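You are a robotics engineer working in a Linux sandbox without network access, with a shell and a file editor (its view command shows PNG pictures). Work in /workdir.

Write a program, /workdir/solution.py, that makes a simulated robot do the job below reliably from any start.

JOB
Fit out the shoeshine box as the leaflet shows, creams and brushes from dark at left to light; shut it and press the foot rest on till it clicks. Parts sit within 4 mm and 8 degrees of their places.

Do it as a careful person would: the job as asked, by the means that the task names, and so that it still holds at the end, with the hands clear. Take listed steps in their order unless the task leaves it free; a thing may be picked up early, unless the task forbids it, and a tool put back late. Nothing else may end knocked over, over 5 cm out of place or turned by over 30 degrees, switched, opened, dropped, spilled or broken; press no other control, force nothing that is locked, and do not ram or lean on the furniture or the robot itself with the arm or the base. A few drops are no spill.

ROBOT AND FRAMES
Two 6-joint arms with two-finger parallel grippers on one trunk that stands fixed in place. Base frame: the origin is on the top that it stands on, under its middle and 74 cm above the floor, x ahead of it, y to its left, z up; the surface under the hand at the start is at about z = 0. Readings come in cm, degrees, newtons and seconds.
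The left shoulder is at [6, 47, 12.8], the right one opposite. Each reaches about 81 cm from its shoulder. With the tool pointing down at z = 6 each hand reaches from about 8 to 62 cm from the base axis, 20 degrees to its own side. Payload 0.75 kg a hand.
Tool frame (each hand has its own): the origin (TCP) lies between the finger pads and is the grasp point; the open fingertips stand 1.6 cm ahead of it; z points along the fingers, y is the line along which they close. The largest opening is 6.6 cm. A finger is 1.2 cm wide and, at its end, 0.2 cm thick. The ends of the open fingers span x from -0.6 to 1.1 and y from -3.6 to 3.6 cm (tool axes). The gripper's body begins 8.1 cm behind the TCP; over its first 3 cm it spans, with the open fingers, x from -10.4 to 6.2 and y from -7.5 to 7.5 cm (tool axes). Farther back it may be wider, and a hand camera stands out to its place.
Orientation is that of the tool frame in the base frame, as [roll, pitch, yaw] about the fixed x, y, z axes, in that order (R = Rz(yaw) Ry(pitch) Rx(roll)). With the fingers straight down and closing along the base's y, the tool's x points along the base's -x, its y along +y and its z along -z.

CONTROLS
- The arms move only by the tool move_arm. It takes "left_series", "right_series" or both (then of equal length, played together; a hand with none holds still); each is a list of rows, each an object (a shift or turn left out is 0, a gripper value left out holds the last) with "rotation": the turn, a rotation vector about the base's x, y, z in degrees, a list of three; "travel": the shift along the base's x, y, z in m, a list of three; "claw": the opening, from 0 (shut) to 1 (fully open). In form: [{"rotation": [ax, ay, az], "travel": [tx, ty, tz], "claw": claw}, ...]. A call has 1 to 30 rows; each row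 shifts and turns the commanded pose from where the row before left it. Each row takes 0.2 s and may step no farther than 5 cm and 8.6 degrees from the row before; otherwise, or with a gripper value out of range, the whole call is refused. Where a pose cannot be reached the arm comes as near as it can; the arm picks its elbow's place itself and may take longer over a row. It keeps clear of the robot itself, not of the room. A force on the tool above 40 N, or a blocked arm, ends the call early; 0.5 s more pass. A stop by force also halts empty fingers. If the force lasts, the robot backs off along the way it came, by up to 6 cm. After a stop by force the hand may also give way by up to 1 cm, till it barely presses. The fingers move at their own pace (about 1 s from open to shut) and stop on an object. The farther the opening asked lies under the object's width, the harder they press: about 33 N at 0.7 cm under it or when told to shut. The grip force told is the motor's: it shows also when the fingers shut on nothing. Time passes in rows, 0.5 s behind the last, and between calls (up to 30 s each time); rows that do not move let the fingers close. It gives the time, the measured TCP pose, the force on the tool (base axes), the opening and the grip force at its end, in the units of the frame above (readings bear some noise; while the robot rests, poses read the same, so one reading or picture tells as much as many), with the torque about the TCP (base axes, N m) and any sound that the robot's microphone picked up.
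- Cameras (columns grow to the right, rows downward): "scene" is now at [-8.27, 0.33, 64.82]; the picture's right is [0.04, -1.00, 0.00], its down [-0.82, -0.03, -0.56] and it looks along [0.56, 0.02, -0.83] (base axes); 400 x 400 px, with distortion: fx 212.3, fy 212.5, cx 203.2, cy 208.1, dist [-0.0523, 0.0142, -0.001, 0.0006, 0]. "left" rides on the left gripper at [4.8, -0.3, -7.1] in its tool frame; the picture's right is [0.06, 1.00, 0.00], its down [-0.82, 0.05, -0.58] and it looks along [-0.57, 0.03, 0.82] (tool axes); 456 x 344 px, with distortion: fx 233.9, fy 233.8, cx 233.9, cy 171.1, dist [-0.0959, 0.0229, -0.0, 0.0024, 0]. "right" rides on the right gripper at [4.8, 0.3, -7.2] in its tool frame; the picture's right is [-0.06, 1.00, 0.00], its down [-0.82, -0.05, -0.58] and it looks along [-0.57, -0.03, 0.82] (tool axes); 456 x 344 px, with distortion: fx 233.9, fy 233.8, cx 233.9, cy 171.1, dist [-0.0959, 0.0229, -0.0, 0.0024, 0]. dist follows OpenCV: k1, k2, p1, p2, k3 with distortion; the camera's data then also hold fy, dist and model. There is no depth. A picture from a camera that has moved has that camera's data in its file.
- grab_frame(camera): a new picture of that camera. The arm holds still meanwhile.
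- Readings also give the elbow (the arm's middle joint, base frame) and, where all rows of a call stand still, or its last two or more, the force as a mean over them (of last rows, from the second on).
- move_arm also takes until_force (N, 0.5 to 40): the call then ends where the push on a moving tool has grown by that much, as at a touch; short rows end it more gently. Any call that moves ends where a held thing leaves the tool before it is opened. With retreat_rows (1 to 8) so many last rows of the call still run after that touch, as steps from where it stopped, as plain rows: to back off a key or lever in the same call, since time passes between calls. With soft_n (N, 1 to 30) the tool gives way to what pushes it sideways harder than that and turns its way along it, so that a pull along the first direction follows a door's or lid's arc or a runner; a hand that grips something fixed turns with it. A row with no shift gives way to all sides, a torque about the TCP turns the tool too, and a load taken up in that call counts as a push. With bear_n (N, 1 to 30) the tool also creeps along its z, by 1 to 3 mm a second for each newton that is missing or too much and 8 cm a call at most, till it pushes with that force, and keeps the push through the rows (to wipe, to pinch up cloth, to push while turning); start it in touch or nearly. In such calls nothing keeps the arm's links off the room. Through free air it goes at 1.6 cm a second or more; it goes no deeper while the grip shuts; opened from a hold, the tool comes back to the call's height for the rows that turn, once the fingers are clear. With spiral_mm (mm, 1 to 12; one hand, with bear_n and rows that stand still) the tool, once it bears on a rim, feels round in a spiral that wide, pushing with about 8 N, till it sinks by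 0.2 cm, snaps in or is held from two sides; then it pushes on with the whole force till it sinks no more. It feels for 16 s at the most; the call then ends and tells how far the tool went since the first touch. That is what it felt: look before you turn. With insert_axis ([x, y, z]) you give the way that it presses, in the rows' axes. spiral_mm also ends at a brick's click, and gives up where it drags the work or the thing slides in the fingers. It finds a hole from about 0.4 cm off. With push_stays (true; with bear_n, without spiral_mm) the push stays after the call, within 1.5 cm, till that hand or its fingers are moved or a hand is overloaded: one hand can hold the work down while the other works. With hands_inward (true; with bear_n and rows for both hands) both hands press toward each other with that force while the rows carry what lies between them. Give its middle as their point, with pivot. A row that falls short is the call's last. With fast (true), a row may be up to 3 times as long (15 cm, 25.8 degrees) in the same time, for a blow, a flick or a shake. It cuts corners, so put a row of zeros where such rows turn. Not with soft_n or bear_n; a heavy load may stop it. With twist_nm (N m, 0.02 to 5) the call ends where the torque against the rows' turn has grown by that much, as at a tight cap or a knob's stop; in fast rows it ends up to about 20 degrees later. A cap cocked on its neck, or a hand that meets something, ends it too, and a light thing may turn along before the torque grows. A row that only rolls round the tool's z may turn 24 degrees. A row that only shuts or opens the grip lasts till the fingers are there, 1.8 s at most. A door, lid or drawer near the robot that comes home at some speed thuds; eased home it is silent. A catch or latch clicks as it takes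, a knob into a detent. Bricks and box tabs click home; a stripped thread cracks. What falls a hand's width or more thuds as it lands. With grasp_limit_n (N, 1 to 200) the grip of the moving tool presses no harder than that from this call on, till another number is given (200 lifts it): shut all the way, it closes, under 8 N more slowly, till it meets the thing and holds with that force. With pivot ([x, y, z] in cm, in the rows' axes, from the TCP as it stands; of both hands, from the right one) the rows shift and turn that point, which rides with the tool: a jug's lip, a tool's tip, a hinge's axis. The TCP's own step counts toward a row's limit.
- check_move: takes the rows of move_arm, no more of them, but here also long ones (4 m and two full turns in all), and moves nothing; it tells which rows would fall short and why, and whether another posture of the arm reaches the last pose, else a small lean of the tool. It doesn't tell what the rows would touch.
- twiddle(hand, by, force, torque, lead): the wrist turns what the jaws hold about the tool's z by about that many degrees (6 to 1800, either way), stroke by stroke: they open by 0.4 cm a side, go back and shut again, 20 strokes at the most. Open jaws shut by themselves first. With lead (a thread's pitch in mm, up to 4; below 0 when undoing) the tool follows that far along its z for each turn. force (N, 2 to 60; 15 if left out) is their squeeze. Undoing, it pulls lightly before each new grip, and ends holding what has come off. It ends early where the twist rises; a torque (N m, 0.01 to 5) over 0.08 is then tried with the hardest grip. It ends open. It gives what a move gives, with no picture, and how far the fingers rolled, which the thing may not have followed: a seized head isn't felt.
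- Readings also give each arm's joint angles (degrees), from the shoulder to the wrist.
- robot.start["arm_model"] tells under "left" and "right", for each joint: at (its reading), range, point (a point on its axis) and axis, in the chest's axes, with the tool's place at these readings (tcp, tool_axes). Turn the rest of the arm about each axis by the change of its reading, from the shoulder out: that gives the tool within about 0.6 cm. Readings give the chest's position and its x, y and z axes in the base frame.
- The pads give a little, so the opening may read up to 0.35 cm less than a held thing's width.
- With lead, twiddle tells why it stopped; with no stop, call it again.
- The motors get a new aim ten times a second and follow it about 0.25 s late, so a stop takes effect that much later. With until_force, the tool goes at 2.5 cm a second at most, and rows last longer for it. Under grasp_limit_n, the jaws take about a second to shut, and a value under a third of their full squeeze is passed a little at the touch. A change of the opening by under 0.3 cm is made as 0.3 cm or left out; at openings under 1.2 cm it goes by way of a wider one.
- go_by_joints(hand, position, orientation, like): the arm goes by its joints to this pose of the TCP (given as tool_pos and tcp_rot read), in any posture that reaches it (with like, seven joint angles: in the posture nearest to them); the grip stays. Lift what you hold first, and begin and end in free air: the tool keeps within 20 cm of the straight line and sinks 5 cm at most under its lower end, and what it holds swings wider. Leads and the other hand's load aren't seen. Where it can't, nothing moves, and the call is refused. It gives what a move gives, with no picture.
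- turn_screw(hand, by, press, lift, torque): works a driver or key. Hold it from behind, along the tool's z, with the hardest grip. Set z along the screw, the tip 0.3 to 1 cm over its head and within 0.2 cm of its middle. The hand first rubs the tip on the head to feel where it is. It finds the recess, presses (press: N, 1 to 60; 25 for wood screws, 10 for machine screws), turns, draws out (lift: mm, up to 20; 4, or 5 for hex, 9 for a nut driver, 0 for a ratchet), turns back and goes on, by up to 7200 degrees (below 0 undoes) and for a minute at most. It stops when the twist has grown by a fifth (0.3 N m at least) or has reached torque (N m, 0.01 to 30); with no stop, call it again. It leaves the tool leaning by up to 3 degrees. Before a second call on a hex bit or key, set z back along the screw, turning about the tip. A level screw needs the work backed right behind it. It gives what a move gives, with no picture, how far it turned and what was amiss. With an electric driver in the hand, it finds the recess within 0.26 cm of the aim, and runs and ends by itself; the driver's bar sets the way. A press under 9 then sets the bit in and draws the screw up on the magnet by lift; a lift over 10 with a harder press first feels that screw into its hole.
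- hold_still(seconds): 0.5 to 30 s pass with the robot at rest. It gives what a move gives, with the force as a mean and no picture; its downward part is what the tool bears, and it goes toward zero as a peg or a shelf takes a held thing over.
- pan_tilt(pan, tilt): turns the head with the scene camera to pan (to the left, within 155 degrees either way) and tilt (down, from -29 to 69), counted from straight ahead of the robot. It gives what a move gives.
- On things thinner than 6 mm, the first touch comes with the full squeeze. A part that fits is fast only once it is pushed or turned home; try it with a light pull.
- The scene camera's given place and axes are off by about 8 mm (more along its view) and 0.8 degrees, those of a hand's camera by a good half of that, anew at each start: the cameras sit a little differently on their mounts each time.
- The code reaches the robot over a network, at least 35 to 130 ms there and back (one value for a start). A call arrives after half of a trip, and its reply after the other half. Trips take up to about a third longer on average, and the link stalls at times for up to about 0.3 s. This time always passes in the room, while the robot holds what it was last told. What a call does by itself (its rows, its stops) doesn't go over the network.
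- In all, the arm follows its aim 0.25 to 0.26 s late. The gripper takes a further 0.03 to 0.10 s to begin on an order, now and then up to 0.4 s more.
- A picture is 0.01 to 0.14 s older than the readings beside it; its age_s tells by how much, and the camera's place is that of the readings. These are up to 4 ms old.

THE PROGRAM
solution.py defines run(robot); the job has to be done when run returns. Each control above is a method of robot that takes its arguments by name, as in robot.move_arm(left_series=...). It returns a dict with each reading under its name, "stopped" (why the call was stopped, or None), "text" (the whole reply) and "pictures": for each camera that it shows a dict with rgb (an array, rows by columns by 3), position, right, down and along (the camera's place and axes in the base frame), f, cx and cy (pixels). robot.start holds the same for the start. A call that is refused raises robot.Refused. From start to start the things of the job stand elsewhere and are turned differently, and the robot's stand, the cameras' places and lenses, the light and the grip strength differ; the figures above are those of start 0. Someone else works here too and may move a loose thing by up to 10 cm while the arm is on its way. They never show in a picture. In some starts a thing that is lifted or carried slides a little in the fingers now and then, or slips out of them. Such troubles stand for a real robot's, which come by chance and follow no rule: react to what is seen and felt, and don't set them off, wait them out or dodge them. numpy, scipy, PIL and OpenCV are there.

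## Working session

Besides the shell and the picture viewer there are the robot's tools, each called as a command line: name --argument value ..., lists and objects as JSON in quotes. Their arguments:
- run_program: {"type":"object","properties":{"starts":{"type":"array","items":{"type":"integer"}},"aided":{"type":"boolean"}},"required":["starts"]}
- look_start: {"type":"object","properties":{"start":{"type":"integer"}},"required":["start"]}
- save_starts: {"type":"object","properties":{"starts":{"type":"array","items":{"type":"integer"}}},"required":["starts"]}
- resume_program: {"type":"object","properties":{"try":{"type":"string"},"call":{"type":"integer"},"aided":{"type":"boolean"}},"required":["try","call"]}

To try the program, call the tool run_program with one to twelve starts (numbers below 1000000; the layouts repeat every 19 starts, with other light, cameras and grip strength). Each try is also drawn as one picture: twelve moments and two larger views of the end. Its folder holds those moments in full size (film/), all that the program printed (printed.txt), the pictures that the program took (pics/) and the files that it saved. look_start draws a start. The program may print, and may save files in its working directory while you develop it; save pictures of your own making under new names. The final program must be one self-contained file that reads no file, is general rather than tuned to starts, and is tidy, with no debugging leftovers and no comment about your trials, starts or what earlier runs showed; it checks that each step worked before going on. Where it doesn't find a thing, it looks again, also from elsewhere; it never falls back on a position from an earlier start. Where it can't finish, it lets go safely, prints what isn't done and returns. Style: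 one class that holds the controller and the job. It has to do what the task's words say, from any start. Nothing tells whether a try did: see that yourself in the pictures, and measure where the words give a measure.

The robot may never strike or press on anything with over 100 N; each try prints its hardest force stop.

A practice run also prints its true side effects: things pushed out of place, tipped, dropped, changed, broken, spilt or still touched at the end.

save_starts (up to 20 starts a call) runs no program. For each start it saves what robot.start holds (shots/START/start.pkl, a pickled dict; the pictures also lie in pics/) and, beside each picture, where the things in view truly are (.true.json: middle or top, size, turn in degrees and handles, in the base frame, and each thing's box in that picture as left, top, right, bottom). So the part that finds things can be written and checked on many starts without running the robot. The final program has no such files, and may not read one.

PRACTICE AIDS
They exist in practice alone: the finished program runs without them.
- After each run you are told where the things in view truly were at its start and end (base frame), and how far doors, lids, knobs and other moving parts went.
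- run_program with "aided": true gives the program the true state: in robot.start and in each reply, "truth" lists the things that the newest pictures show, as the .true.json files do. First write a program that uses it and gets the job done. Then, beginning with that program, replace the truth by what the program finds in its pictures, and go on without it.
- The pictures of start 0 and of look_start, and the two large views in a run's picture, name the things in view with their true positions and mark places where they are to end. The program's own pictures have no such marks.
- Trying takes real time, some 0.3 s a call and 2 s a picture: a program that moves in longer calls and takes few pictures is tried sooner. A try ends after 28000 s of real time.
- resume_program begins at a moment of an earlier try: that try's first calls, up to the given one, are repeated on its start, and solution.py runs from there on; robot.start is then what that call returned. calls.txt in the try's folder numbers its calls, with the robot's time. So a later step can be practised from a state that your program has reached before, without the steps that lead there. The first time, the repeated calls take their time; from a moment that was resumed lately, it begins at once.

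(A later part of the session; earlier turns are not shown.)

look_start --start 0

```text
clock: 0.0
left_tool_pos: [28.89, 75.38, 27.3]
left_tcp_rot: [-178.8, -1.1, -179.8]
left_wrist_force: [0.5, -1.0, 0.7]
left_ft_torque: [-0.03, -0.01, 0.0]
left_gripper_width: 6.61
left_gripper_force: 0.0
left_joint angles: [-51.1, 2.8, 0.0, 78.0, -0.1, 100.8, -50.9]
left_elbow: [10.71, 52.81, 42.51]
right_tool_pos: [27.67, -8.27, 28.02]
right_tcp_rot: [-179.0, -0.7, -179.6]
right_wrist_force: [0.1, 0.7, -0.2]
right_ft_torque: [0.0, -0.02, 0.01]
right_gripper_width: 6.61
right_gripper_force: 0.1
right_joint angles: [60.7, 21.0, 0.0, 51.0, 0.1, 109.3, 60.3]
right_elbow: [14.0, -32.78, 38.7]
chest position: [0.01, -0.01, 12.82]
chest axes: [[1.0, -0.0004, 0.0], [0.0004, 1.0, 0.0], [0.0, 0.0, 1.0]]
head pan, tilt: [2.4, 55.6]
pictures: runs/057_start0/pics/000_scene.png, runs/057_start0/pics/000_right.png, runs/057_start0/pics/000_left.png
```

```bash
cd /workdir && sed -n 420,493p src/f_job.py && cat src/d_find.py
```

```text
        for thing in [thing for thing in self.things if thing.kind == "leaflet" and not thing.sure]:
            self.forget(thing)
        for pan, tilt in 2 * GAZES:
            if not set(LARGE[:2]) & set(self.missing()):
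                return
            self.robot.pan_tilt(pan=pan, tilt=tilt)
            cam = self.look(self.head)
            for kind in LARGE:
                if kind == "board" or "board" not in self.missing():
                    self.spot(cam, self.head, [kind])
            for thing in self.things[:0:-1]:
                self.measure(cam, self.head, thing)
                thing.sure |= thing.kind in LARGE[:2]
        raise RuntimeError("the board or the leaflet is not to be seen")

    def search_points(self):
        """Where to look for missing things: near the last sight first, then all over the board."""
        board = self.place_of(self.thing("board"))[:3, 3]
        points = [board + (x, y, 2) for x, y in ((0, -4), (0, 27), (0, -24), (9, 22), (9, -8), (-8, 25), (-8, -5))]
        if self.last_seen is not None:
            near = self.last_seen * (1, 1, 0) + np.array([(0, 0, 2), (0, 10, 2), (0, -10, 2), (9, 0, 2), (-9, 0, 2)])
            points = [*near, *points, *(board + (x, y, 0) for x in (-20, 10) for y in (-42, -15, 15, 45))]
        return points

    def take_stock(self):
        """Look around until all things are found, and each is borne out by further pictures."""
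        self.overview()
        points, pictures, hint, hints = self.search_points(), [], None, 0
        for count in range(2 * len(points) + 12):
            self.overview()
            self.moved.clear()
            if not self.in_doubt():
                return
            unsure = [thing for thing in self.things if not thing.sure and thing.kind in self.in_doubt()]
            doubted = unsure[0] if unsure and (count >= 3 or self.surveyed or not self.missing()) else None
            if doubted:
                target = apply(self.place_of(doubted), doubted.body.centre)[0]
            elif hint is not None and hints < 4:
                target, hints = hint, hints + 1
            else:
                target, points, hints = points[0], points[1:] + points[:1], 0
            cam, eye = self.go_and_see(target, doubted)
            if doubted and not doubted.sure:
                doubted.misses += 1
                if doubted.misses > (2 if doubted.quality else 0):
                    self.forget(doubted)
                    points = self.search_points() if self.surveyed else points
            if self.surveyed:
                pictures = pictures[-3:] + [(cam, self.place_of(eye), self.robot_in_view(eye))]
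                hint = self.spot_again(pictures, eye)
            else:
                misfits = [thing.kind for thing in self.things if thing.quality == 0 and thing.kind != "leaflet"]
                if (len(misfits) > 2 or "box" in misfits) and self.setbacks < SETBACKS / 2:
                    raise RuntimeError("the pictures do not agree on: " + ", ".join(misfits))
                if eye.parent:
                    self.check_mount(eye.parent, cam)
                self.spot(cam, eye, list(WANTED))
                self.weed_out()
        raise RuntimeError("not found: " + ", ".join(self.in_doubt()))

    def survey(self):
        """Find everything for the first time; from then on a stand is a thing of its own."""
        self.clear_filter()
        for arm in self.arms:
            self.check_mount(arm, arm.lens)
        self.take_stock()
        for thing in [thing for thing in self.things if thing.kind in STANDS]:
            thing.body = SHAPES[thing.kind]
            self.add_thing("stand", STANDS[thing.kind], thing.local, spread((0.15, 0.15, 0.02, 0.1, 0.1, 0.5)))
        self.surveyed, self.setbacks = True, 0

    def check_scene(self):
        if self.in_doubt():
            raise RuntimeError("not where it was: " + ", ".join(self.in_doubt()))


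# ---------------------------------------------------------- finding things

# The rounds of a search: the stride as a share of the body's size, the samples on it, the poses kept.
ROUNDS = ((0.16, 60, 40), (0.09, 100, 24), (0.05, 150, 12), (0.025, 250, 6), (0, 400, 1))


def grid(low, high, step):
    return np.stack(np.meshgrid(*(np.arange(a, b, step) for a, b in zip(low, high))), -1).reshape(-1, 2)


def misfit(cam, pixels, colour):
    """How the colours at some pixels differ from the expected ones, and the usual spread of that."""
    column, row = np.round(pixels).astype(int).T
    error = np.log(cam.image[row, column]) @ OPPONENT - COLOURS[colour, :3]
    error[:, 1] -= COLOURS[colour, 6] * error[:, 0]
    return error - cam.tint, COLOURS[colour, 3:6]


def likelihood(cam, pixels, colour):
    """Log density of the colours at some pixels, with a floor for whatever is not modelled."""
    error, usual = misfit(cam, pixels, colour)
    return np.log(np.exp(-0.5 * ((error / usual) ** 2).sum(-1)) / usual.prod(-1) + 12)


def seen_from(view, items):
    return [(body, T) for (body, _), T in zip(items, inv(view) @ np.array([T for _, T in items]))]


def balance(cam, items):
    """Estimate the picture's exposure and colour cast from the things that are known."""
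    pixels = grid((4, 4), cam.size - 4, 8)
    colour = cast(items, rays(cam, pixels))[1]
    known = (colour != UNKNOWN) & (colour != ROBOT)
    for slack in (3, 2, 1.5, 1):
        error, usual = misfit(cam, pixels[known], colour[known])
        weight = np.exp(-0.5 * ((error / usual / slack) ** 2).sum(1))[:, None] / usual ** 2
        prior = 30 / np.array([0.25, 0.07, 0.02]) ** 2
        cam.tint = cam.tint + ((weight * error).sum(0) - prior * cam.tint) / (weight.sum(0) + prior)


def evidence(cam, body, T, others):
    """Compare the picture with and without a body.

    Gives the mean gain in log likelihood, the number of pixels, and the share of it that shows."""
    points = apply(T, body.corners)
    pixels = np.clip(project(cam, points), 0, cam.size - 1)
    low, high = pixels.min(0), pixels.max(0)
    step = max(1, round(np.sqrt(np.prod(high - low) / 1200)))
    pixels = grid(np.ceil(low), high, step)
    directions = rays(cam, pixels)
    depth, colour, _ = cast([(body, T)], directions)
    pixels, directions, depth, colour = (v[colour != UNKNOWN] for v in (pixels, directions, depth, colour))
    behind, other, _ = cast(others, directions)
    shows = depth < behind + 0.05
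    gain = likelihood(cam, pixels[shows], colour[shows]) - likelihood(cam, pixels[shows], other[shows])
    inside = in_picture(cam, apply(T, body.samples[::3, 0]), 0).mean()
    return SimpleNamespace(gain=gain.sum() / (len(gain) + 1), pixels=len(gain) * step ** 2,
                           share=inside * len(gain) / (len(shows) + 1))


def sight(cam, view, others):
    """A picture taken from a pose, with what is known to be in it, in the camera's frame.

    For every second pixel it tells how much better each colour explains it than the known things do."""
    balance(cam, others)
    pixels = grid((0, 0), cam.size, 2)
    directions = rays(cam, pixels)
    depth, colour, _ = cast(others, directions)
    gains = np.array([likelihood(cam, pixels, each) for each in range(ROBOT)]) - likelihood(cam, pixels, colour)
    return SimpleNamespace(cam=cam, view=view, others=others, directions=directions, depth=depth,
                           gains=gains * (colour != ROBOT))


def skin(body, random, count=500):
    """Evenly spread points on a body's surface, with their normals and colours."""
    triangles, normals = (np.vstack([getattr(s, key) for s in body.solids]) for key in ("triangles", "normals"))
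    colours = np.concatenate([[s.colour] * len(s.normals) for s in body.solids])
    areas = norm(np.cross(triangles[:, 1] - triangles[:, 0], triangles[:, 2] - triangles[:, 0]))
    k = random.choice(len(areas), count, p=areas / areas.sum())
    points = np.einsum("nk,nkj->nj", random.dirichlet((1, 1, 1), count), triangles[k])
    bare = np.min([distance(s, points + 0.05 * normals[k]) for s in body.solids], 0) > 0
    return SimpleNamespace(points=points[bare], normals=normals[k][bare], colours=colours[k][bare])


def colour_scores(seen, surface, poses, count):
    """How much of a picture a body would explain at each of many poses."""
    poses = inv(seen.view) @ poses
    points = apply(poses, surface.points[:count])
    ranges = norm(points)
    facing = -(surface.normals[:count] @ np.swapaxes(poses[:, :3, :3], 1, 2) * points).sum(-1) / ranges
    cells = np.round(project(seen.cam, points) / 2).astype(int)
    size = (seen.cam.size + 1) // 2
    inside = ((cells >= 0) & (cells < size)).all(-1) & (points[..., 2] > 2)
    cells = (cells[..., 1] * size[0] + cells[..., 0]) * inside
    shows = inside & (ranges < seen.depth[cells] + 0.8) & (facing > 0)
    return (seen.gains[surface.colours[:count], cells] * shows * facing / ranges ** 2).mean(1)


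def guesses(seen, surface, attitudes_of, ground, random):
    """Random poses that put a body where the picture has its colours; it lies on z = 0, as if on the ground."""
    eye, directions = seen.view[:3, 3], seen.directions @ seen.view[:3, :3].T
    floors = ground(eye + seen.depth[:, None] * directions, 6)
    weights = np.maximum(seen.gains - 1, 0)[surface.colours[:30]].mean(0) * np.isfinite(floors) + 1e-12
    seeds = random.choice(len(weights), 5000, p=weights / weights.sum())
    poses = pose(turn(2, random.uniform(0, 360, len(seeds)))) @ random.choice(attitudes_of, len(seeds))
    anchors = apply(poses, random.choice(surface.points, (len(seeds), 1)))[:, 0]
    reach = (anchors[:, 2] + np.maximum(floors[seeds], 0) - eye[2]) / np.minimum(directions[seeds, 2], -0.05)
    return shifted(poses, (eye + reach[:, None] * directions[seeds] - anchors) * (1, 1, 0))


def candidates(sights, body, rests, ground, count, free=False):
    """The likeliest poses of a body in some attitudes on the ground; if free, it may lean in any way."""
    random, size = np.random.default_rng(0), norm(body.half)
    surface = skin(body, random)
    poses = np.vstack([guesses(seen, surface, rests, ground, random) for seen in sights])
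    for stride, samples, kept in np.repeat(ROUNDS, [1 + 2 * free] * 4 + [1], 0):
        centres = apply(poses, body.centre[None])[:, 0]
        floors = ground(centres, 0)
        laid = shifted(poses, np.maximum(floors, 0)[:, None] * Z)
        costs = -sum(colour_scores(seen, surface, laid, int(samples)) for seen in sights)
        marks = np.c_[centres, 0.3 * np.abs(poses[:, :3, :3] @ body.half)]
        best = spaced(marks, np.where(np.isfinite(floors) & (costs < 0), costs, np.inf), max(kept, count), 0.3 * size)
        if not stride or not len(best):
            return laid[best[:count]]
        steps = random.normal(size=(30, len(best), 6)) * stride * (np.arange(30) > 0)[:, None, None]
        poses = displaced(body, poses[best], steps * (size, size, size * free, 80 * free, 80 * free, 80))


@lru_cache(maxsize=None)
def rests_of(kind):
    """The poses in which a part can lie on the plane z = 0; half of them are upright."""
    body = SHAPES[kind]
    planes = np.unique(np.round(ConvexHull(body.corners).equations, 3) + 0.0, axis=0)
    gaps = planes[:, :3] @ body.centre + planes[:, 3]
    feet = body.centre - gaps[:, None] * planes[:, :3]
    outside = (feet @ planes[:, :3].T + planes[:, 3] + 0.01 > 0).sum(1) > 1
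    rests = [pose(Rotation.align_vectors(-Z, plane[:3])[0].as_matrix(), -plane[3] * Z) for plane in planes[~outside]]
    return np.array(rests + [at()] * len(rests))


def displaced(body, T, steps):
    """The poses of a body after shifts and turns about its middle, given in the base's axes."""
    centre = apply(T, body.centre[None])[..., 0, :]
    turns = Rotation.from_rotvec(steps[..., 3:].reshape(-1, 3), degrees=True).as_matrix()
    turned = pose(turns.reshape(*steps.shape[:-1], 3, 3)) @ shifted(T, -centre)
    return shifted(turned, centre + steps[..., :3]).reshape(-1, 4, 4)


def turned_round(body, T):
    return displaced(body, T, np.array([0, 0, 0, 0, 0, 180]))[0]


def apart(body, first, second):
    """How far two poses of a body differ, leaving aside turns in which it looks the same."""
    return norm(apply(first, body.corners)[:, None] - apply(second, body.corners)).min(1).max()


def flips_of(body):
    """No turn, and the half turns about a body's own axes."""
    return at(*body.centre) @ pose([np.eye(3), *(turn(axis, 180) for axis in range(3))]) @ at(*-body.centre)


def flip_toward(body, T, former, whims=np.zeros(4)):
    """Of the flips that leave a body looking the same, the one that brings its pose nearest to a former one."""
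    flips = flips_of(body)
    nearness = np.trace((inv(former) @ T @ flips)[:, :3, :3], axis1=1, axis2=2) + whims
    return flips[np.where([apart(body, flip, at()) < 0.3 for flip in flips], nearness, -np.inf).argmax()]


def polish(seen, body, T):
    """Slide a body to where its outline covers most of what is unexplained."""
    W, size = inv(seen.view), norm(body.half)
    cells = rays_near(seen.directions, apply(W @ T, body.centre)[0], 1.3 * size)
    cells = np.random.default_rng(0).permutation(cells)[:5000]

    def covered(place):
        depth, colour, _ = cast([(body, W @ place)], seen.directions[cells])
        return seen.gains[colour, cells] @ ((colour != UNKNOWN) & (depth < seen.depth[cells] + 0.5))

    best, stride, ways = covered(T), 0.1, np.diag([size, size, 0, 0, 0, 60])[[0, 1, 5]]
    for _ in range(20):
        trials = displaced(body, T, np.r_[ways, -ways] * stride)
        scores = [covered(trial) for trial in trials]
        if max(scores) > best:
            best, T = max(scores), trials[np.argmax(scores)]
        elif stride < 0.03:
            break
        else:
            stride /= 2
    return T


def spaced(marks, costs, count, gap):
    """The indices of some cheap choices whose marks lie apart."""
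    costs, chosen = costs.copy(), []
    while len(chosen) < count and np.isfinite(costs.min()):
        chosen.append(costs.argmin())
        costs[norm(marks - marks[chosen[-1]]) < gap] = np.inf
    return np.array(chosen, int)


def lying(body, T, doubt):
    """The covariance of a body's pose from its doubt along and about the base's axes."""
    return spread(doubt, inv(T) @ at(*apply(T, body.centre)[0]))


def judge(seen, body, rest, doubt=None):
    """Fit a body near a pose in the base frame, and rate the fit by its edges and its colours."""
    slack = 0.3 + 0.03 * norm(body.half)
    covariance = lying(body, rest, doubt or (slack, slack, 0.3, 1.2, 1.2, 4))
    fit = align(seen.cam, body, inv(seen.view) @ rest, covariance, seen.others)
    if fit:
        fit.rest, fit.place, fit.seen = rest, seen.view @ fit.pose, evidence(seen.cam, body, fit.pose, seen.others)
        fit.score = fit.quality ** 2 * np.clip(fit.seen.gain + 0.5, 0, 4) * np.sqrt(fit.seen.pixels)
    return fit


def find(seen, body, rests, ground):
    """The best fit of a body that rests somewhere in a picture, tried both ways round."""
    fits, size = [], norm(body.half)
    for rank, T in enumerate(candidates([seen], body, rests, ground, 3)):
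        for rest in (T, turned_round(body, T)):
            fits.append(judge(seen, body, polish(seen, body, rest) if size > 20 or not rank else rest))
    return max(filter(None, fits), key=lambda fit: fit.score, default=None)


def judge_together(sights, body, T, ground, free):
    """Fit a body near a pose to several pictures, and rate it by all of them and by how well it lies."""
    slack = max(0.4, 0.07 * norm(body.half))
    doubt = np.array((slack, slack, slack, 5, 5, 5) if free else (slack, slack, 0.02, 0.2, 0.2, 5))
    blur = (0.08, 0.08, 0.08, 0.5, 0.5, 0.5)
    for share in (1, 0.5):
        covariance = lying(body, T, share * doubt)
        for seen in sights:
            fit = align(seen.cam, body, inv(seen.view) @ T, covariance + lying(body, T, blur), seen.others)
            if fit and fit.quality > 0.25:
                step, covariance = learnt(covariance, np.eye(6), fit.root, fit.u, fit.information)
                T = T @ motion(step)
    fits = [fit for seen in sights if (fit := judge(seen, body, T, blur)) and fit.seen.pixels > 40]
    good = [fit.score for fit in fits if fit.quality > 0.38 and fit.seen.gain > 0.3 and fit.seen.share > 0.3]
    corners = apply(T, body.corners)
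    sunk = (ground(corners, 0) - corners[:, 2]).max()
    prior = 0.5 if sunk > 0.3 else 0.85 if free else 1.1 if T[2, 2] > 0.99 else 1
    return SimpleNamespace(rest=T, place=T, score=prior * sum(fit.score for fit in fits), views=len(fits),
                           promising=sum(good) > 15, sure=len(good) > 1 and sum(good) > 30 and sunk < 1.2)


def find_together(sights, body, rests, ground):
    """The best fit to several pictures of a body that may have fallen in any way."""
    random, fits = np.random.default_rng(0), []
    searches = [(False, rests, 4)]
    for leaning, drop, count in ((8, 0.5, 2), (180, 3, 4))[:2 * (len(rests) > 1)]:
        leans = Rotation.from_rotvec(random.normal(0, leaning, (300, 3)), degrees=True).as_matrix()
        leans = leans @ random.choice(rests, 300)[:, :3, :3]
        heights = np.linspace(0, drop, 300) - (leans[:, 2] @ body.corners.T).min(1)
        searches.append((True, pose(leans, np.outer(heights, Z)), count))
    for free, starts, count in searches:
        for T in candidates(sights, body, starts, ground, count, free):
            twins = [T, turned_round(body, T), *(T @ flips_of(body)[1:] if len(rests) > 1 else ())]
            fits += [judge_together(sights, body, twin, ground, free) for k, twin in enumerate(twins)
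                     if all(apart(body, twin, other) > 0.3 for other in twins[:k])]
    return max(fits, key=lambda fit: fit.score, default=None)


def convincing(fit, kind, strictness=1.0):
    least = 0.33 if kind == "leaflet" else 0.3 + 0.1 * strictness
    return (bool(fit) and fit.quality > least and fit.seen.gain > 0.3 and fit.seen.share > 0.55
            and fit.score > 20 * strictness)
```

```bash
cd /workdir && sed -n 1,261p src/b_model.py
```

```text
# ------------------------------------------------------------ solid models

(BLUE, TABLE, WOOD, PALE, BLACK, BROWN, WHITE, CREAM, GREY, RED, ORANGE, BRASS,
 CARD, HOLE, ROBOT) = range(15)
UNKNOWN = -1
BOARD_TOP = 0.9


def solid(corners, colour, form="hull", step=0.4):
    """A convex body: its planes, and samples of its edges with both face normals."""
    corners = np.array(corners, float)
    hull = ConvexHull(corners)
    planes, face = np.unique(np.round(hull.equations, 5) + 0.0, axis=0, return_inverse=True)
    normals, samples = planes[face.ravel(), :3], []
    for i, (triangle, neighbours) in enumerate(zip(hull.simplices, hull.neighbors)):
        for k, j in enumerate(neighbours):
            if j > i and normals[i] @ normals[j] < 0.9999:
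                a, b = corners[np.delete(triangle, k)]
                count = max(1, round(norm(b - a) / step))
                samples += [(a + (b - a) * (n + 0.5) / count, unit(b - a), normals[i], normals[j])
                            for n in range(count)]
    low, high = corners.min(0), corners.max(0)
    return SimpleNamespace(planes=planes, samples=np.array(samples), colour=colour, form=form,
                           triangles=corners[hull.simplices], normals=normals,
                           centre=(low + high) / 2, half=(high - low) / 2,
                           radius=norm(corners - (low + high) / 2).max())


def span(a):
    return (-a, a) if np.isscalar(a) else a


def spots(xs, ys, zs):
    return [(x, y, z) for x in xs for y in ys for z in zs]


def block(x, y, z, colour, step=0.4):
    return solid(spots(span(x), span(y), span(z)), colour, "block", step)


def drum(radius, z, colour, x=0.0, y=0.0, bevels=(0.0, 0.0)):
    low, high = bevels
    rings = [(radius - low, z[0]), (radius, z[0] + low), (radius, z[1] - high), (radius - high, z[1])]
    corners = [(x + r * np.cos(a), y + r * np.sin(a), h)
               for a in np.radians(range(0, 360, 15)) for r, h in rings]
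    return solid(corners, colour, "drum")


def shape(solids, painted=()):
    """A rigid body of several solids; painted ones are seen but have no bulk."""
    low = np.min([s.centre - s.half for s in solids], 0)
    high = np.max([s.centre + s.half for s in solids], 0)
    seen = [*solids, *painted]
    return SimpleNamespace(solids=solids, seen=seen, samples=np.vstack([s.samples for s in seen]),
                           corners=np.unique(np.vstack([s.triangles for s in solids]).reshape(-1, 3), axis=0),
                           centre=(low + high) / 2, half=(high - low) / 2)


def ribs(x, y, z, along):
    """The two ribs of a groove for a divider that runs along x or y."""
    sides = (np.array([-0.85, -0.35]), np.array([0.35, 0.85]))
    if along == "x":
        return [block(x, y + side, z, PALE) for side in sides]
    return [block(x + side, y, z, PALE) for side in sides]


def box_shape():
    z, rib = (0.8, 7.4), (0.8, 4.8)
    return shape(
        [block(8.4, 12.9, (0, 0.8), WOOD), block((-8.4, -7.5), 12.9, z, WOOD),
         block((7.5, 8.4), 12.9, z, WOOD), block(7.5, (-12.9, -12), z, WOOD),
         block(7.5, (12, 12.9), z, WOOD), block(2.8, (-15.9, -12.9), (0, 4), WOOD),
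         block(5.5, (12.9, 16.5), (0, 3), WOOD),
         *ribs(0, (-12, -11.3), rib, "y"), *ribs(0, (11.3, 12), rib, "y"),
         *ribs((6.8, 7.5), 0, rib, "x"), *ribs((-7.5, -6.8), 4, rib, "x"),
         *ribs((-7.5, -6.8), -4, rib, "x")],
        [block(1.6, (-15.15, -14.55), (3.9, 4.01), HOLE),
         *(drum(0.65, (2.9, 3.01), HOLE, x, 14.9) for x in (-3.2, 3.2))])


def jar_shape(colour):
    return shape([drum(2.29, (0, 0.9), colour, bevels=(0.12, 0)), drum(2.32, (0.9, 3.0), PALE),
                  drum(2.29, (3.0, 3.7), colour), drum(2.35, (3.7, 5.2), colour, bevels=(0, 0.1))])


def brush_shape(colour, bristles):
    bulges = 0.45 * unit(np.array(spots(*[(-1, 0, 1)] * 3)))
    back = (np.array(spots((-1.55, 1.55), (-4.55, 4.55), (2.22, 2.95)))[:, None] + bulges).reshape(-1, 3)
    tufts = spots(span(1.6), span(4.32), (0, 1.77)) + spots(span(1.42), span(4.5), (0, 1.77))
    return shape([solid(back, colour, "block"), solid(tufts, bristles, "block")])


def foot_shape():
    outline = ((1.2, -5.65), (1.76, -5.1), (2.55, 2.4), (1.94, 4.56), (0.63, 5.65))
    plate = [(s * x, y, z) for s in (-1, 1) for x, y in outline for z in (1.6, 2.1)]
    return shape([block(2, (-3.6, 3.35), (0, 1.6), GREY), solid(plate, GREY),
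                  block(1.9, (-2.25, -1.75), (2.1, 2.7), GREY)])


def horn_shape():
    outline = ((1.5, 0), (1.5, 2.9), (0.89, 9.9), (0.38, 10.5))
    return shape([solid([(s * x, y, z) for s in (-1, 1) for y in (-0.2, 0.2)
                         for x, z in outline], RED)])


def leaflet_shape():
    sheet = apply(pose(turn(1, -28), (8.7, 0, 0.2)),
                  np.array([(x, y, z) for x in span(0.2) for y in span(21) for z in (0, 29.7)]))
    struts = [[(x, y + d, z) for x, z in ((8.5, 0.3), (-7.5, 0.3), (-1.8, 19.5)) for d in (-0.15, 0.15)]
              for y in (-12.5, 12.5)]
    return shape([solid(sheet, CARD, "slab", step=1), block(9.65, 21, (0, 0.3), CARD, step=1),
                  *(solid(strut, CARD, step=1) for strut in struts)])


def divider_stand(at_y):
    return shape([block(x, (y - 0.5, y + 0.5), (0, 1.1), PALE)
                  for x in ((-1.02, -0.35), (0.35, 1.02)) for y in (-at_y, at_y)])


SHAPES = {
    "table": shape([block((-12, 69), 72, (-3, 0), TABLE, step=50)]),
    "board": shape([block(16.5, 43, (0, BOARD_TOP), BLUE, step=1)]),
    "leaflet": leaflet_shape(),
    "box": box_shape(),
    "lid": shape([block(8.4, 12.9, (0.55, 1.25), WOOD), block(7.4, 11.9, (0, 0.55), WOOD),
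                  block(2, 3.45, (1.25, 4.45), WOOD),
                  *(drum(0.37, (4.45, 5.5), BRASS, 0, y, (0, 0.1)) for y in (-2, 2))]),
    "long divider": shape([block(0.3, 11.9, (0, 4), PALE), *ribs((0.3, 1), 0, (0, 3.9), "x"),
                           *ribs((-1, -0.3), 4, (0, 3.9), "x"),
                           *ribs((-1, -0.3), -4, (0, 3.9), "x")]),
    "short divider": shape([block(0.3, 3.5, (0, 4), PALE)]),
    "black cream": jar_shape(BLACK),
    "brown cream": jar_shape(BROWN),
    "white cream": jar_shape(WHITE),
    "black brush": brush_shape(BLACK, BLACK),
    "cream brush": brush_shape(CREAM, PALE),
    "foot rest": foot_shape(),
    "dauber": shape([drum(0.6, (0, 6.2), ORANGE), drum(1.24, (6.23, 7.52), ORANGE),
                     drum(1.19, (7.52, 9.1), GREY, bevels=(0, 0.22))]),
    "shoe horn": horn_shape(),
}
STANDS = {
    "long divider": divider_stand(9.5),
    "short divider": divider_stand(2.5),
    "dauber": shape([drum(1.3, (0, 2), PALE)]),
    "shoe horn": shape([block(2.3, 1, (0, 2.1), PALE)]),
}
# Room that is left alone: over the board while things on it are unknown, and the table beside it.
OVER_BOARD = shape([block(16.5, 43, (0, 11.5), UNKNOWN, step=50)])
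BESIDE_BOARD = shape([block(25, y, (0, 7), UNKNOWN, step=50) for y in ((-80, -49), (49, 80))])

# Sections of a finger: z, the range in x, and the range in y from its tip's pad outward.
FINGER = np.array([(1.6, -0.11, 0.89, 0.0, 0.15), (-4.4, -2.3, 2.1, 0.62, 2.75),
                   (-8.1, -2.3, 2.1, 0.3, 2.2)])
PINCH = np.array([0.35, 0, 1.1])  # the middle of the fingers' hold, in the tool frame
TIP = np.array([0.39, 0, 1.6])
WIDEST = 6.61
PALM = (((-2, 2), (-7.5, 7.5), (-10.3, -8.1)), ((-10.4, -2), (-2.4, 2.4), (-13, -8.3)),
        ((2, 6.2), (-1.6, 1.6), (-11, -8.3)), ((-3, 3), (-3, 3), (-22, -10.3)))
UPPER_ARM = (((-2.3, 2.3), (-3, 3), (5, 32.3)), ((1, 8.2), (-5, 5), (27.7, 32.3)))
FOREARM = (((0, 30), (-2.7, 2.7), (-2.5, 2.5)), ((-1.5, 7), (-5.2, 5.2), (-1.6, 1.6)))


@lru_cache(maxsize=256)
def fingers_shape(width, grown=0.0, sections=3):
    """The fingers at an opening, in the tool frame."""
    sections = FINGER[:sections] + grown * np.array([1, -1, 1, -1, 1])
    fingers = [solid([(x, side * (width / 2 + y), z) for z, *s in sections for x in s[:2] for y in s[2:]],
                     ROBOT, step=0.25) for side in (-1, 1)]
    knuckles = [block((0, 2.75), side * (width / 2 + np.array([1, 4.5])), (-7, -4.05), ROBOT) for side in (-1, 1)]
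    return shape(fingers, knuckles if grown else ())


@lru_cache(maxsize=16)
def link_shape(blocks, grown=0.0):
    return shape([block(*(np.add(side, (-grown, grown)) for side in sides), ROBOT, step=50)
                  for sides in blocks])


def filling(blocks):
    """Balls (x, y, z, radius) that fill some blocks, with small ones along their edges."""
    balls = []
    for sides in blocks:
        low, high = np.array(sides, float).T
        radius = (high - low).min() / 2
        axes = [np.linspace(a + radius, b - radius, max(2, int((b - a) / radius / 1.3 + 0.3)))
                if b - a > 2.6 * radius else [(a + b) / 2] for a, b in zip(low, high)]
        balls += [(*centre, 1.1 * radius) for centre in spots(*axes)]
        core = block(*np.add(sides, (0.6, -0.6)), ROBOT, step=3)
        balls += [(*centre, 0.8) for centre in core.samples[:, 0]]
    return np.array(balls)


def finger_filling():
    """Balls along the finger on the +y side, its pad at y = 0."""
    balls = []
    for z in (1.5, 1.1, 0.6, 0.1, -0.5, -1.1, -1.8, -2.6, -3.5, -4.4, -5.6, -7):
        x0, x1, y0, y1 = (np.interp(-z, -FINGER[:, 0], column) for column in FINGER[:, 1:].T)
        radius = (y1 - y0) / 2
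        balls += [(x, y0 + radius, z, radius) for x in np.linspace(x0 + radius, x1 - radius, 3)]
        balls += [(x, y1 - 0.08, z, 0.08) for x in (x0 + 0.08, x1 - 0.08)]
    return np.array(balls)


FINGER_BALLS, PALM_BALLS = finger_filling(), filling(PALM)
UPPER_BALLS, FORE_BALLS = filling(UPPER_ARM), filling(FOREARM)


def finger_balls(width):
    """The balls of both fingers, one set for each opening given."""
    finger = FINGER_BALLS + np.asarray(width)[..., None, None] * (0, 0.5, 0, 0)
    return np.concatenate([finger, finger * (1, -1, 1, 1)], -2)


def outline(body, count=120):
    """Some points on a body's edges, as balls of no size."""
    points = body.samples[::max(1, len(body.samples) // count), 0]
    return np.c_[points, np.zeros(len(points))]


def distance(body, points):
    """Signed distance of points from a solid; for a hull, a lower bound of it."""
    if body.form in ("hull", "slab"):
        d = points @ body.planes[:, :3].T + body.planes[:, 3]
    else:
        d = np.abs(points - body.centre) - body.half
    if body.form == "hull":
        return d.max(-1)
    if body.form == "drum":
        d = np.c_[norm(points[:, :2] - body.centre[:2]) - body.half[0], d[:, 2]]
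    return norm(np.maximum(d, 0)) + np.minimum(d.max(-1), 0)


def clearance(obstacles, poses, balls, limit):
    """For each pose, the room (up to limit) between its balls and a list of (shape, pose)."""
    centres = apply(poses, balls[..., :3])
    points = centres.reshape(-1, 3)
    radii = np.broadcast_to(balls[..., 3], centres.shape[:-1]).ravel()
    room = np.full(len(points), float(limit))
    columns, reach = np.ascontiguousarray(points.T), radii + limit
    for body, T in obstacles:
        centre, half = apply(T, body.centre)[0], np.abs(T[:3, :3]) @ body.half
        near = np.nonzero(np.abs(columns[2] - centre[2]) < half[2] + reach)[0]
        for k in (1, 0):
            near = near[np.abs(columns[k, near] - centre[k]) < half[k] + reach[near]]
        local, size, far = (points[near] - T[:3, 3]) @ T[:3, :3], radii[near], reach[near]
        for part in body.solids if len(near) else ():
            k = part.half.argmin()
            close = np.nonzero(np.abs(local[:, k] - part.centre[k]) < part.half[k] + far)[0]
            gap = distance(part, local[close]) - size[close]
            room[near[close]] = np.minimum(room[near[close]], gap)
    return room.reshape(centres.shape[:-1]).min(-1)


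def gap_between(obstacles, body, poses, limit):
    """For each pose of a body, the room between it and the obstacles, from all the edges of both."""
    points = np.vstack([apply(T, other.samples[:, 0]) for other, T in obstacles])
    return np.minimum(clearance(obstacles, poses, outline(body, len(body.samples)), limit),
                      clearance([(body, at())], inv(poses), np.c_[points, np.zeros(len(points))], limit))
```

```bash
cd /workdir && cat dev/n4.py; cat dev/rp.py; cat dev/pv.py; cat src/z_dev.py; ls runs/055_start5 runs/055_start5/pics | head -30; head -60 runs/055_start5/dev.txt | cut -c1-200
```

```text
import sys; sys.path.insert(0,'/workdir/dev')
exec(open('/workdir/dev/rp.py').read())
import re
for d in sorted(glob.glob('/workdir/runs/0[35][1256]_start*')):
    ck=sorted(int(re.findall(r'ckpt(\d+)',f)[0]) for f in glob.glob(d+'/ckpt*.pkl'))
    if not ck: continue
    run,s=re.findall(r'(\d+)_start(\d+)',d)[0]
    j=restore(run,s,ck[0])
    for t in j.things:
        if t.kind in STANDS: t.body=shape(SHAPES[t.kind].solids+STANDS[t.kind].solids)
    j.weed_out(); print(run,s,j.missing(),j.missing() and j.last_seen,end=' | ')
exec(open('/workdir/dev/lib.py').read())
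from pv import load,rgb
ALL={**SHAPES,**{'+'+k:v for k,v in STANDS.items()}}
def unname(n): return STANDS[n[1:]] if n[0]=='+' else shape(SHAPES[n[1:]].solids+STANDS[n[1:]].solids) if n[0]=='*' else SHAPES[n]
def restore(run,s,n):
    job=ShoeshineJob.__new__(ShoeshineJob); job.__dict__=pickle.load(open(f'/workdir/runs/{run}_start{s}/ckpt{n}.pkl','rb'))
    for t in job.nodes:
        if hasattr(t,'body'): t.body=unname(t.body)
    return job
def moves(run,s): return pickle.load(open(f'/workdir/runs/{run}_start{s}/moves.pkl','rb'))
def entry(run,s,n,_c={}):
    if (run,s) not in _c: _c[run,s]=load(run,s)
    return min(_c[run,s],key=lambda e:abs(e['n']-n))
def entry_cam(e): return camera({**e['pic'],'rgb':rgb(e)})
def entry_items(e,without=()):
    W=inv(e['C']); items=[(unname(b),T) for i,(k,b,T,f) in enumerate(e['things']) if i not in without]
    for n,(q,w,P,F,U,*_) in zip(HANDS,e['arms']):
        g=.06 if n==e['eye'] else .25
        b=[(fingers_shape(round(w,1),g),P),(link_shape(PALM,3*g),P),(link_shape(FOREARM,6*g),F),(link_shape(UPPER_ARM,6*g),U)]
        items+=b[:1] if n==e['eye'] else b
    return [(b,W@T) for b,T in items]
def overlay(e,kinds,box=None,sc=2,gamma=1.0):
    cam=entry_cam(e); pts=[]
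    for i,(k,b,T,q) in enumerate(e['things']):
        if k in kinds: pts.append((trace(cam,unname(b),inv(e['C'])@T,entry_items(e,[i])).pixel,(0,255,0)))
    im=(255*(rgb(e)/255.)**gamma).astype(np.uint8)
    return crop(im,*(box or (0,0,im.shape[1],im.shape[0])),sc,0,pts)
NAMES={'black brush':'black shine brush','cream brush':'cream shine brush','black cream':'black shoe cream','brown cream':'brown shoe cream','white cream':'white shoe cream','long divider':'long divider','lid':'shoeshine lid','foot rest':'foot rest','shoe horn':'shoe horn','dauber':'round dauber','short divider':'short divider'}
def true_boxes(L):
    """true box pose per entry (carried on from the last sight)"""
    B=at(47,-.5,.9); out=[]
    for e in L:
        T={t['name']:t for t in e['truth'] or []}
        if 'shoeshine box' in T: t=T['shoeshine box']; B=at(*t['centre'][:2],.9,t['yaw']-90)@at(0,-.3)
        elif 'long divider' in T and abs(T['long divider']['centre'][2]-3.7)<.05: t=T['long divider']; B=at(*t['centre'][:2],.9,t['yaw']-90)
        out.append(B)
    return out
def est(e,kind): return [(i,T,q) for i,(k,b,T,q) in enumerate(e['things']) if k==kind]
# helpers to pair log entries with pictures
import pickle,glob,os,re,numpy as np
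from PIL import Image
def load(run,s):
    d=f'/workdir/runs/{run}_start{s}'; L=pickle.load(open(d+'/log.pkl','rb'))
    P=sorted(glob.glob(d+'/pics/*.png'),key=lambda p:int(os.path.basename(p).split('_')[0]))
    P=[p for p in P if not os.path.basename(p).startswith('000')]
    assert len(P)>=len(L),(len(P),len(L))
    for e,p in zip(L,P):
        assert p.endswith(e['eye']+'.png'),(p,e['eye']); e['file']=p
    return L
def rgb(e): return np.array(Image.open(e['file']).convert('RGB'))


# DEV HOOKS
import pickle, time, traceback, os, builtins
np.set_printoptions(precision=2, suppress=True, linewidth=200)
J=ShoeshineJob
LOG=[]; MOVES=[]
OUT=open('dev.txt','w',buffering=1)
def P(*a): builtins.print(*a,file=OUT)
def print(*a):
    P('##',*a); builtins.print(*a)
    if 'Setback' in a[0] or 'Stopped' in a[0]: P('   at',' < '.join(f.name for f in traceback.extract_tb(a[1].__traceback__)[::-1] if f.name not in('new','f')))
class Spy:
    def __init__(s,r): s.r=r; s.start=pickle.load(open('/workdir/shots/0/start.pkl','rb')) if CKPT else r.start; s.Refused=r.Refused; s.n=0; s.last={}; s.pic=None; s.clock=0; s.dropped=set(); s.fuse=None; s.rng=np.random.default_rng(int(abs(np.sum(s.start['pictures']['scene']['position']))*1e4))
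    def __getattr__(s,k):
        def f(**kw):
            job=s.job; hand=k=='move_arm' and next(iter(kw))[:-7]; arm=hand and job.arms[HANDS.index(hand)]; forced=False
            if arm and arm.held and job.now in DROPS and job.now not in s.dropped and 'travel' in kw[hand+'_series'][0]:
                rows=[dict(x) for x in kw[hand+'_series']]; s.fuse=s.fuse if s.fuse is not None else int(s.rng.integers(3,19))
                if s.fuse<len(rows):
                    rows=rows[:s.fuse+3]; rows[s.fuse]['claw']=min((arm.width+.9)/WIDEST,1); s.r.move_arm(**{hand+'_series':rows}); s.n+=1
                    kw={hand+'_series':[{'claw':0}]}; s.dropped.add(job.now); s.fuse=None; forced=True
                else: s.fuse-=len(rows)
            s.n+=1; r=getattr(s.r,k)(**kw)
            if forced: r['stopped']='forced drop'
            s.clock=r.get('clock',s.clock)
            if k=='grab_frame': s.pic=r
            else:
                s.last=r
                extra=[l for l in r['text'].split('\n') if not l.startswith(('clock','left_','right_','chest','head')) and 'joints allow' not in l and 'stops so far' not in l and 'hardest press' not in l]
                if r['stopped'] or extra: P('  !!',s.n,k,r['stopped'],' | '.join(extra)[:300],[r[h+'_wrist_force'] for h in HANDS])
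            return r
        return f
def wrap(name,after=None,before=None):
    old=getattr(J,name)
    def new(self,*a,**k):
        if before: before(self,*a,**k)
        r=old(self,*a,**k)
        if after: after(self,r,*a,**k)
        return r
    setattr(J,name,new)
def bname(t): return next((k for k,v in {**SHAPES,**{'+'+k:v for k,v in STANDS.items()}}.items() if v is t.body),'*'+t.kind)
def unname(n): return STANDS[n[1:]] if n[0]=='+' else shape(SHAPES[n[1:]].solids+STANDS[n[1:]].solids) if n[0]=='*' else SHAPES[n]
def rel(s,t):
    T=s.place_of(t)
    try: S=s.seat_of(s.now)
    except RuntimeError: return twist(T)
    return twist(inv(S)@T) if norm(S[:3,3]-T[:3,3])<12 else twist(T)
def after_look(self,cam,eye,last=None,keen=False):
    r=self.robot.pic
    LOG.append(dict(n=self.robot.n,eye=eye.name,C=self.place_of(eye),pic={k:v for k,v in r['pictures'][eye.name].items() if k!='rgb'},truth=r.get('truth'),last=last and last.kind,step=self.now,
        things=[(t.kind,bname(t),self.place_of(t),t.quality) for t in self.things],
        arms=[(a.angles,a.width,a.pose,a.fore_pose,a.upper_pose,a.errors,a.reading) for a in self.arms]))
    b=[t.quality for t in self.things if t.kind=='box']; d=lambda q: q if q is None else '%.2f'%q
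    P('  look',self.robot.n,eye.name,'box',b and d(b[0]),'|',last and 'q '+str(d(last.quality)),last and rel(self,last),'bad:',[t.kind for t in self.things[1:] if t.quality==0 and t.kind not in('stand','leaflet')])
def desc(T): return 'p%s z%s cam%s'%(T[:3,3].round(1),T[:3,2].round(2),T[:3,0].round(1))
def save(self):
    r=self.robot; self.robot=None; tr=self.troubles; self.troubles=None; N=[t for t in self.nodes if hasattr(t,'body')]; B=[t.body for t in N]; names=[bname(t) for t in N]
    L=[a.lens.image for a in self.arms]
    for a in self.arms: a.lens.image=None
    for t,n in zip(N,names): t.body=n
    pickle.dump(self.__dict__,open('ckpt%d.pkl'%r.n,'wb'))
    for t,b in zip(N,B): t.body=b
    for a,l in zip(self.arms,L): a.lens.image=l
    self.robot=r; self.troubles=tr
def before_step(self,step):
    self.now=step; P('STEP',step,STEPS[step][0],'call',self.robot.n,'clock',self.robot.clock,'cpu',round(time.process_time())); save(self)
    if step>LAST: raise KeyboardInterrupt
J.now=0
wrap('look',after_look); wrap('do_step',before=before_step)
wrap('recover',before=lambda s: (P('RECOVER',s.robot.n),s.surveyed and save(s)))
wrap('adopt',lambda s,r,e,t,f: P(' adopt',s.robot.n,e.name,t.kind,twist(s.place_of(t)).round(1),'q%.2f g%.1f sh%.2f sc%.0f'%(f.quality,f.seen.gain,f.seen.share,f.score) if hasattr(f,'quality') else 'together sc%.0f c%s tilt %.0f TRUE %s'%(f.score,apply(f.place,t.body.centre)[0].round(1),angle_between(f.place[:3,2],Z),[(x['centre'],x['tilt']) for x in s.robot.pic.get('truth') or [] if x['name'].split()[-1]==t.kind.split()[-1] and norm(x['centre']-apply(f.place,t.body.centre)[0])<5])))
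wrap('spot_again',lambda s,r,*a: r is not None and P('  hint',r.round(1)))
_work=J.work
def work(s):
    while True:
        _work(s)
        if not DROPS or len(s.done)==len(STEPS): return
        step=min(set(range(len(STEPS)))-s.done); P('SKIP',step,STEPS[step][0],s.missing()); s.withdraw_hands(); s.setbacks=0; s.inspections=[]
        if any(a.held for a in s.arms) or set(s.missing())&set(LARGE[:3]): return
        for k in s.missing():
            WANTED[k]=sum(t.kind==k for t in s.things); s.done.update(sorted(i for i,x in enumerate(STEPS) if x[0]==k and i not in s.done)[WANTED[k]-sum(x[0]==k and i in s.done for i,x in enumerate(STEPS)):])
        s.done.add(step)
        if step==9: s.done.add(10)
J.work=work
if DROPS: SETBACKS=4
wrap('forget',before=lambda s,t: P(' forget',s.robot.n,t.kind,twist(s.place_of(t)).round(1)))
wrap('survey',lambda s,r: [P(' found',t.kind,twist(s.place_of(t))[[0,1,5]].round(1),'votes %.0f'%t.votes) for t in s.things if t.kind in WANTED])
wrap('take_hold',before=lambda s,r: P(' plan',r.arm.name,'%.2f'%r.cost,desc(s.place_of(r.thing)@r.tool),solve(r.arm,s.place_of(r.thing)@r.tool).round()))
wrap('attach',lambda s,r,p,h: P(' holds',s.robot.n,p.arm.name,'width',p.arm.width,'miss',twist(h@p.grip)))
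wrap('line_up',before=lambda s,th,st,rel: P(' put',th.parent.name,twist(rel),desc(s.seat_of(st)@rel@inv(th.local)),solve(th.parent,s.seat_of(st)@rel@inv(th.local)).round()))
wrap('plan_handover',lambda s,r,th,st: P(' way %.2f'%r.cost,*((desc(inv(th.local)),'->',desc(r.grip),'at',twist(r.part).round()) if r.cost<1e9 else ())))
def after_move(tag):
    def f(s,r,arm,*a,**k):
        if arm.held and norm(s.seat_of(s.now)[:3,3]-s.place_of(arm.held)[:3,3])<12:
            P('   ',tag,s.robot.n,rel(s,arm.held),'F',s.robot.last[arm.name+'_wrist_force'],arm.width)
        elif tag=='nudge' and arm.width<.1: P('    press',s.robot.n,arm.pose[:3,3],'F',s.robot.last[arm.name+'_wrist_force'])
    return f
wrap('feel_in',lambda s,r,*a: P('  felt',r,'h %.2f'%s.heights(*a[:2]).max(),'box',twist(s.place_of(s.thing('box')))[[0,1,5]]))
wrap('sits_well',lambda s,r,t: P('  sits',r,'%.2f'%s.misplacement(t),rel(s,t)))
for _t in('wiggle','nudge','glide'): wrap(_t,after_move(_t))
wrap('drive',lambda s,r,a,path,pace: MOVES.append((s.robot.n,a.name,a.command.copy(),a.reading.copy(),a.side.copy(),a.held and a.held.kind,pace,a.lead.copy(),path[-1]-a.angles)))
wrap('set_opening',lambda s,r,a,w: w==0 and P('  shut',s.robot.n,a.name,a.width))
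def after_nudge(s,r,arm,step):
    if not arm.held: P('    nudged',s.robot.n,'by',step,'tcp',arm.pose[:3,3],'side',arm.side,'F',s.robot.last[arm.name+'_wrist_force'])
wrap('nudge',after_nudge,before=lambda s,arm,step: arm.held or P('    before',arm.pose[:3,3],'side',arm.side))
wrap('anchor',lambda s,r,a: P(' anchor',s.robot.n,a.name,a.command-a.reading,a.lead,s.robot.last[a.name+'_joint angles']))
wrap('wide_fit',lambda s,r,cam,eye,t,*a: r and t.kind in WANTED and P('  wide',s.robot.n,eye.name,t.kind,'q%.2f leap %.1f'%(r.quality,r.leap),twist(inv(inv(s.place_of(eye))@s.place_of(t))@r.pose)))
def run(robot):
    job=J(Spy(robot)); job.robot.job=job
    try:
        if CKPT:
            r=job.robot; d=job.__dict__; job.__dict__={**d,**pickle.load(open(CKPT,'rb'))}; job.troubles=d['troubles']; job.moved=job.moved if isinstance(job.moved,set) else set(); job.robot=r; r.n=int(CKPT.split('ckpt')[-1][:-4]); J.raise_arms=lambda s: None
            for t in job.nodes:
                if hasattr(t,'body'): t.body=unname(t.body)
            if not RECOVER:
                old=J.recover; J.recover=lambda s: setattr(J,'recover',old)
        if EXP: exec(open(EXP).read(),{**globals(),'job':job,'s':job}); raise KeyboardInterrupt
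        if SKIP: wrap('survey',lambda s,r: (s.done.update(SKIP),s.inspections.pop(0)))
        job.run()
    except KeyboardInterrupt: pass
    except Exception: traceback.print_exc(file=OUT); builtins.print(traceback.format_exc()[-300:])
    P('END',job.robot.n,job.robot.clock,round(time.process_time()))
    pickle.dump(LOG,open('log.pkl','wb')); pickle.dump(MOVES,open('moves.pkl','wb')); OUT.close()
runs/055_start5:
calls.txt
ckpt101.pkl
ckpt110.pkl
ckpt126.pkl
ckpt195.pkl
ckpt25.pkl
ckpt41.pkl
ckpt81.pkl
dev.txt
film
film.png
log.pkl
moves.pkl
pics
printed.txt
solution.py

runs/055_start5/pics:
000_left.json
000_left.png
000_right.json
000_right.png
000_scene.json
000_scene.png
010_scene.json
010_scene.png
013_right.json
013_right.png
017_left.json
RECOVER 0
 anchor 5 left [-0.01 -0.22 -0.17  0.   -0.11 -0.01] [-0.01 -0.22 -0.17  0.   -0.11 -0.01] [-1.0, -5.1, 0.0, 73.0, 1.1, 85.3, -0.7]
 anchor 6 right [-0.02 -0.2  -0.23  0.02  0.02 -0.02] [-0.02 -0.2  -0.23  0.02  0.02 -0.02] [-1.1, -4.7, 0.0, 71.4, 1.6, 85.8, -1.0]
  look 8 scene box [] | None None bad: []
 adopt 8 scene board [51.2  4.2  0.   0.  -0.  -0.6] q0.71 g1.0 sh1.00 sc75
 adopt 8 scene leaflet [21.   4.9  0.  -0.  -0.  -4.5] q0.61 g3.8 sh1.00 sc111
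 adopt 8 scene box [47.7 -0.3  0.9  0.   0.  -0.7] q0.63 g1.9 sh1.00 sc50
 adopt 8 scene lid [ 50.8 -29.8   0.9  -0.    0.   89.2] q0.74 g2.5 sh1.00 sc63
  look 10 right box 0.54 | None None bad: []
 adopt 10 right long divider [63.3 -1.1  0.9  0.  -0.  -1. ] q0.77 g2.9 sh0.67 sc103
 adopt 10 right black cream [49.6 22.8  0.9  0.  -0.  12.8] q0.75 g1.6 sh0.74 sc40
  look 13 left box 0.84 | None None bad: []
 adopt 13 left cream brush [55.9 37.9  0.9  0.  -0.   0.3] q0.86 g4.0 sh0.83 sc143
 adopt 13 left black brush [63.1 37.9  0.9  0.   0.   0.2] q0.84 g2.7 sh0.98 sc107
 adopt 13 left white cream [ 48.8  22.8   0.9  -0.   -0.  -26.2] q0.74 g3.3 sh0.93 sc101
 adopt 13 left shoe horn [38.8 39.3  0.9 -0.   0.   1.9] q0.76 g2.0 sh0.55 sc70
 adopt 13 left brown cream [ 48.8  38.7   0.9  -0.    0.  -18.7] q0.78 g1.6 sh0.72 sc53
 adopt 13 left foot rest [63.2 23.5  0.9  0.   0.   1.4] q0.56 g2.2 sh1.00 sc37
  look 16 right box 0.78 | None None bad: []
  look 19 left box 0.73 | q 0.71 [56.27 37.79  0.9   0.   -0.01  0.04] bad: ['board']
  look 21 left box 0.72 | q 0.67 [39.08 39.28  0.9   0.    0.    0.63] bad: ['board']
 adopt 21 left short divider [39.1 26.2  0.9 -0.  -0.  90.1] q0.67 g2.5 sh0.98 sc41
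 adopt 21 left short divider [39.1 31.2  0.9 -0.  -0.  90.7] q0.62 g2.8 sh1.00 sc39
 adopt 21 left short divider [39.3 21.   0.9  0.   0.  89.7] q0.67 g2.6 sh0.83 sc38
  look 23 left box 0.78 | q 0.63 [39.24 26.09  0.91  0.   -0.   90.22] bad: ['board']
 adopt 23 left dauber [56.8 21.1  0.9 -0.  -0.  45.7] q0.73 g1.8 sh1.00 sc46
 adopt 23 left dauber [56.8 27.2  0.9 -0.   0.  72.1] q0.62 g1.5 sh1.00 sc30
  look 25 left box 0.73 | q 0.55 [56.76 21.04  0.91 -0.   -0.01 45.66] bad: []
 found board [51.1  3.9 -0.4] votes 0
 found leaflet [20.7  4.2 -3.6] votes 0
 found box [47.3 -0.5 -0.1] votes 108
 found lid [ 50.8 -29.9  90.1] votes 0
 found long divider [63.4 -1.  -0.1] votes 36
 found black cream [49.2 22.5 13.3] votes 0
 found cream brush [56.3 37.6  0.2] votes 0
 found black brush [63.5 37.6  0.4] votes 0
 found white cream [ 49.3  22.5 -26.3] votes 0
 found shoe horn [39.2 39.1  0.3] votes 0
 found brown cream [ 49.2  38.6 -18.9] votes 0
 found foot rest [63.7 23.2  0.4] votes 28
 found short divider [39.2 26.  90.2] votes 0
 found short divider [39.2 31.  90.1] votes 0
 found short divider [39.3 21.  89.8] votes 0
 found dauber [56.8 21.  45.7] votes 0
 found dauber [56.8 27.1 72.1] votes 0
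STEP 9 lid call 25 clock 58.0 cpu 15
 plan right 0.00 p[ 50.5 -29.9   4.8] z[ 0.5   0.   -0.87] cam[-0.9 -0.  -0.5] [ 26.  17. 110. -27.  29.  47.]
  look 29 scene box 0.63 | None None bad: []
  look 30 right box 0.83 | q 0.71 [ 50.81 -29.95   0.9    0.02  -0.01  89.68] bad: []
  look 32 right box None | q 0.69 [ 50.87 -29.96   0.91  -0.2   -0.21  89.72] bad: []
  shut 34 right 3.95
 holds 34 right width 3.95 miss [-0.06 -0.06  0.02  0.2   0.18  0.03]
  look 36 right box None | q 0.78 [ 50.67 -30.19   3.48  -0.07   0.35  89.09] bad: []
 forget 39 lid [  43.3  -29.5    1.2    0.6   -0.1 -105.6]
RECOVER 41
  look 43 scene box 0.63 | None None bad: []
  look 46 right box 0.75 | None None bad: []
  hint [ 43.4 -29.6   3.7]
  look 48 right box 0.63 | None None bad: ['board']
  hint [ 43.4 -29.6   3.7]
```

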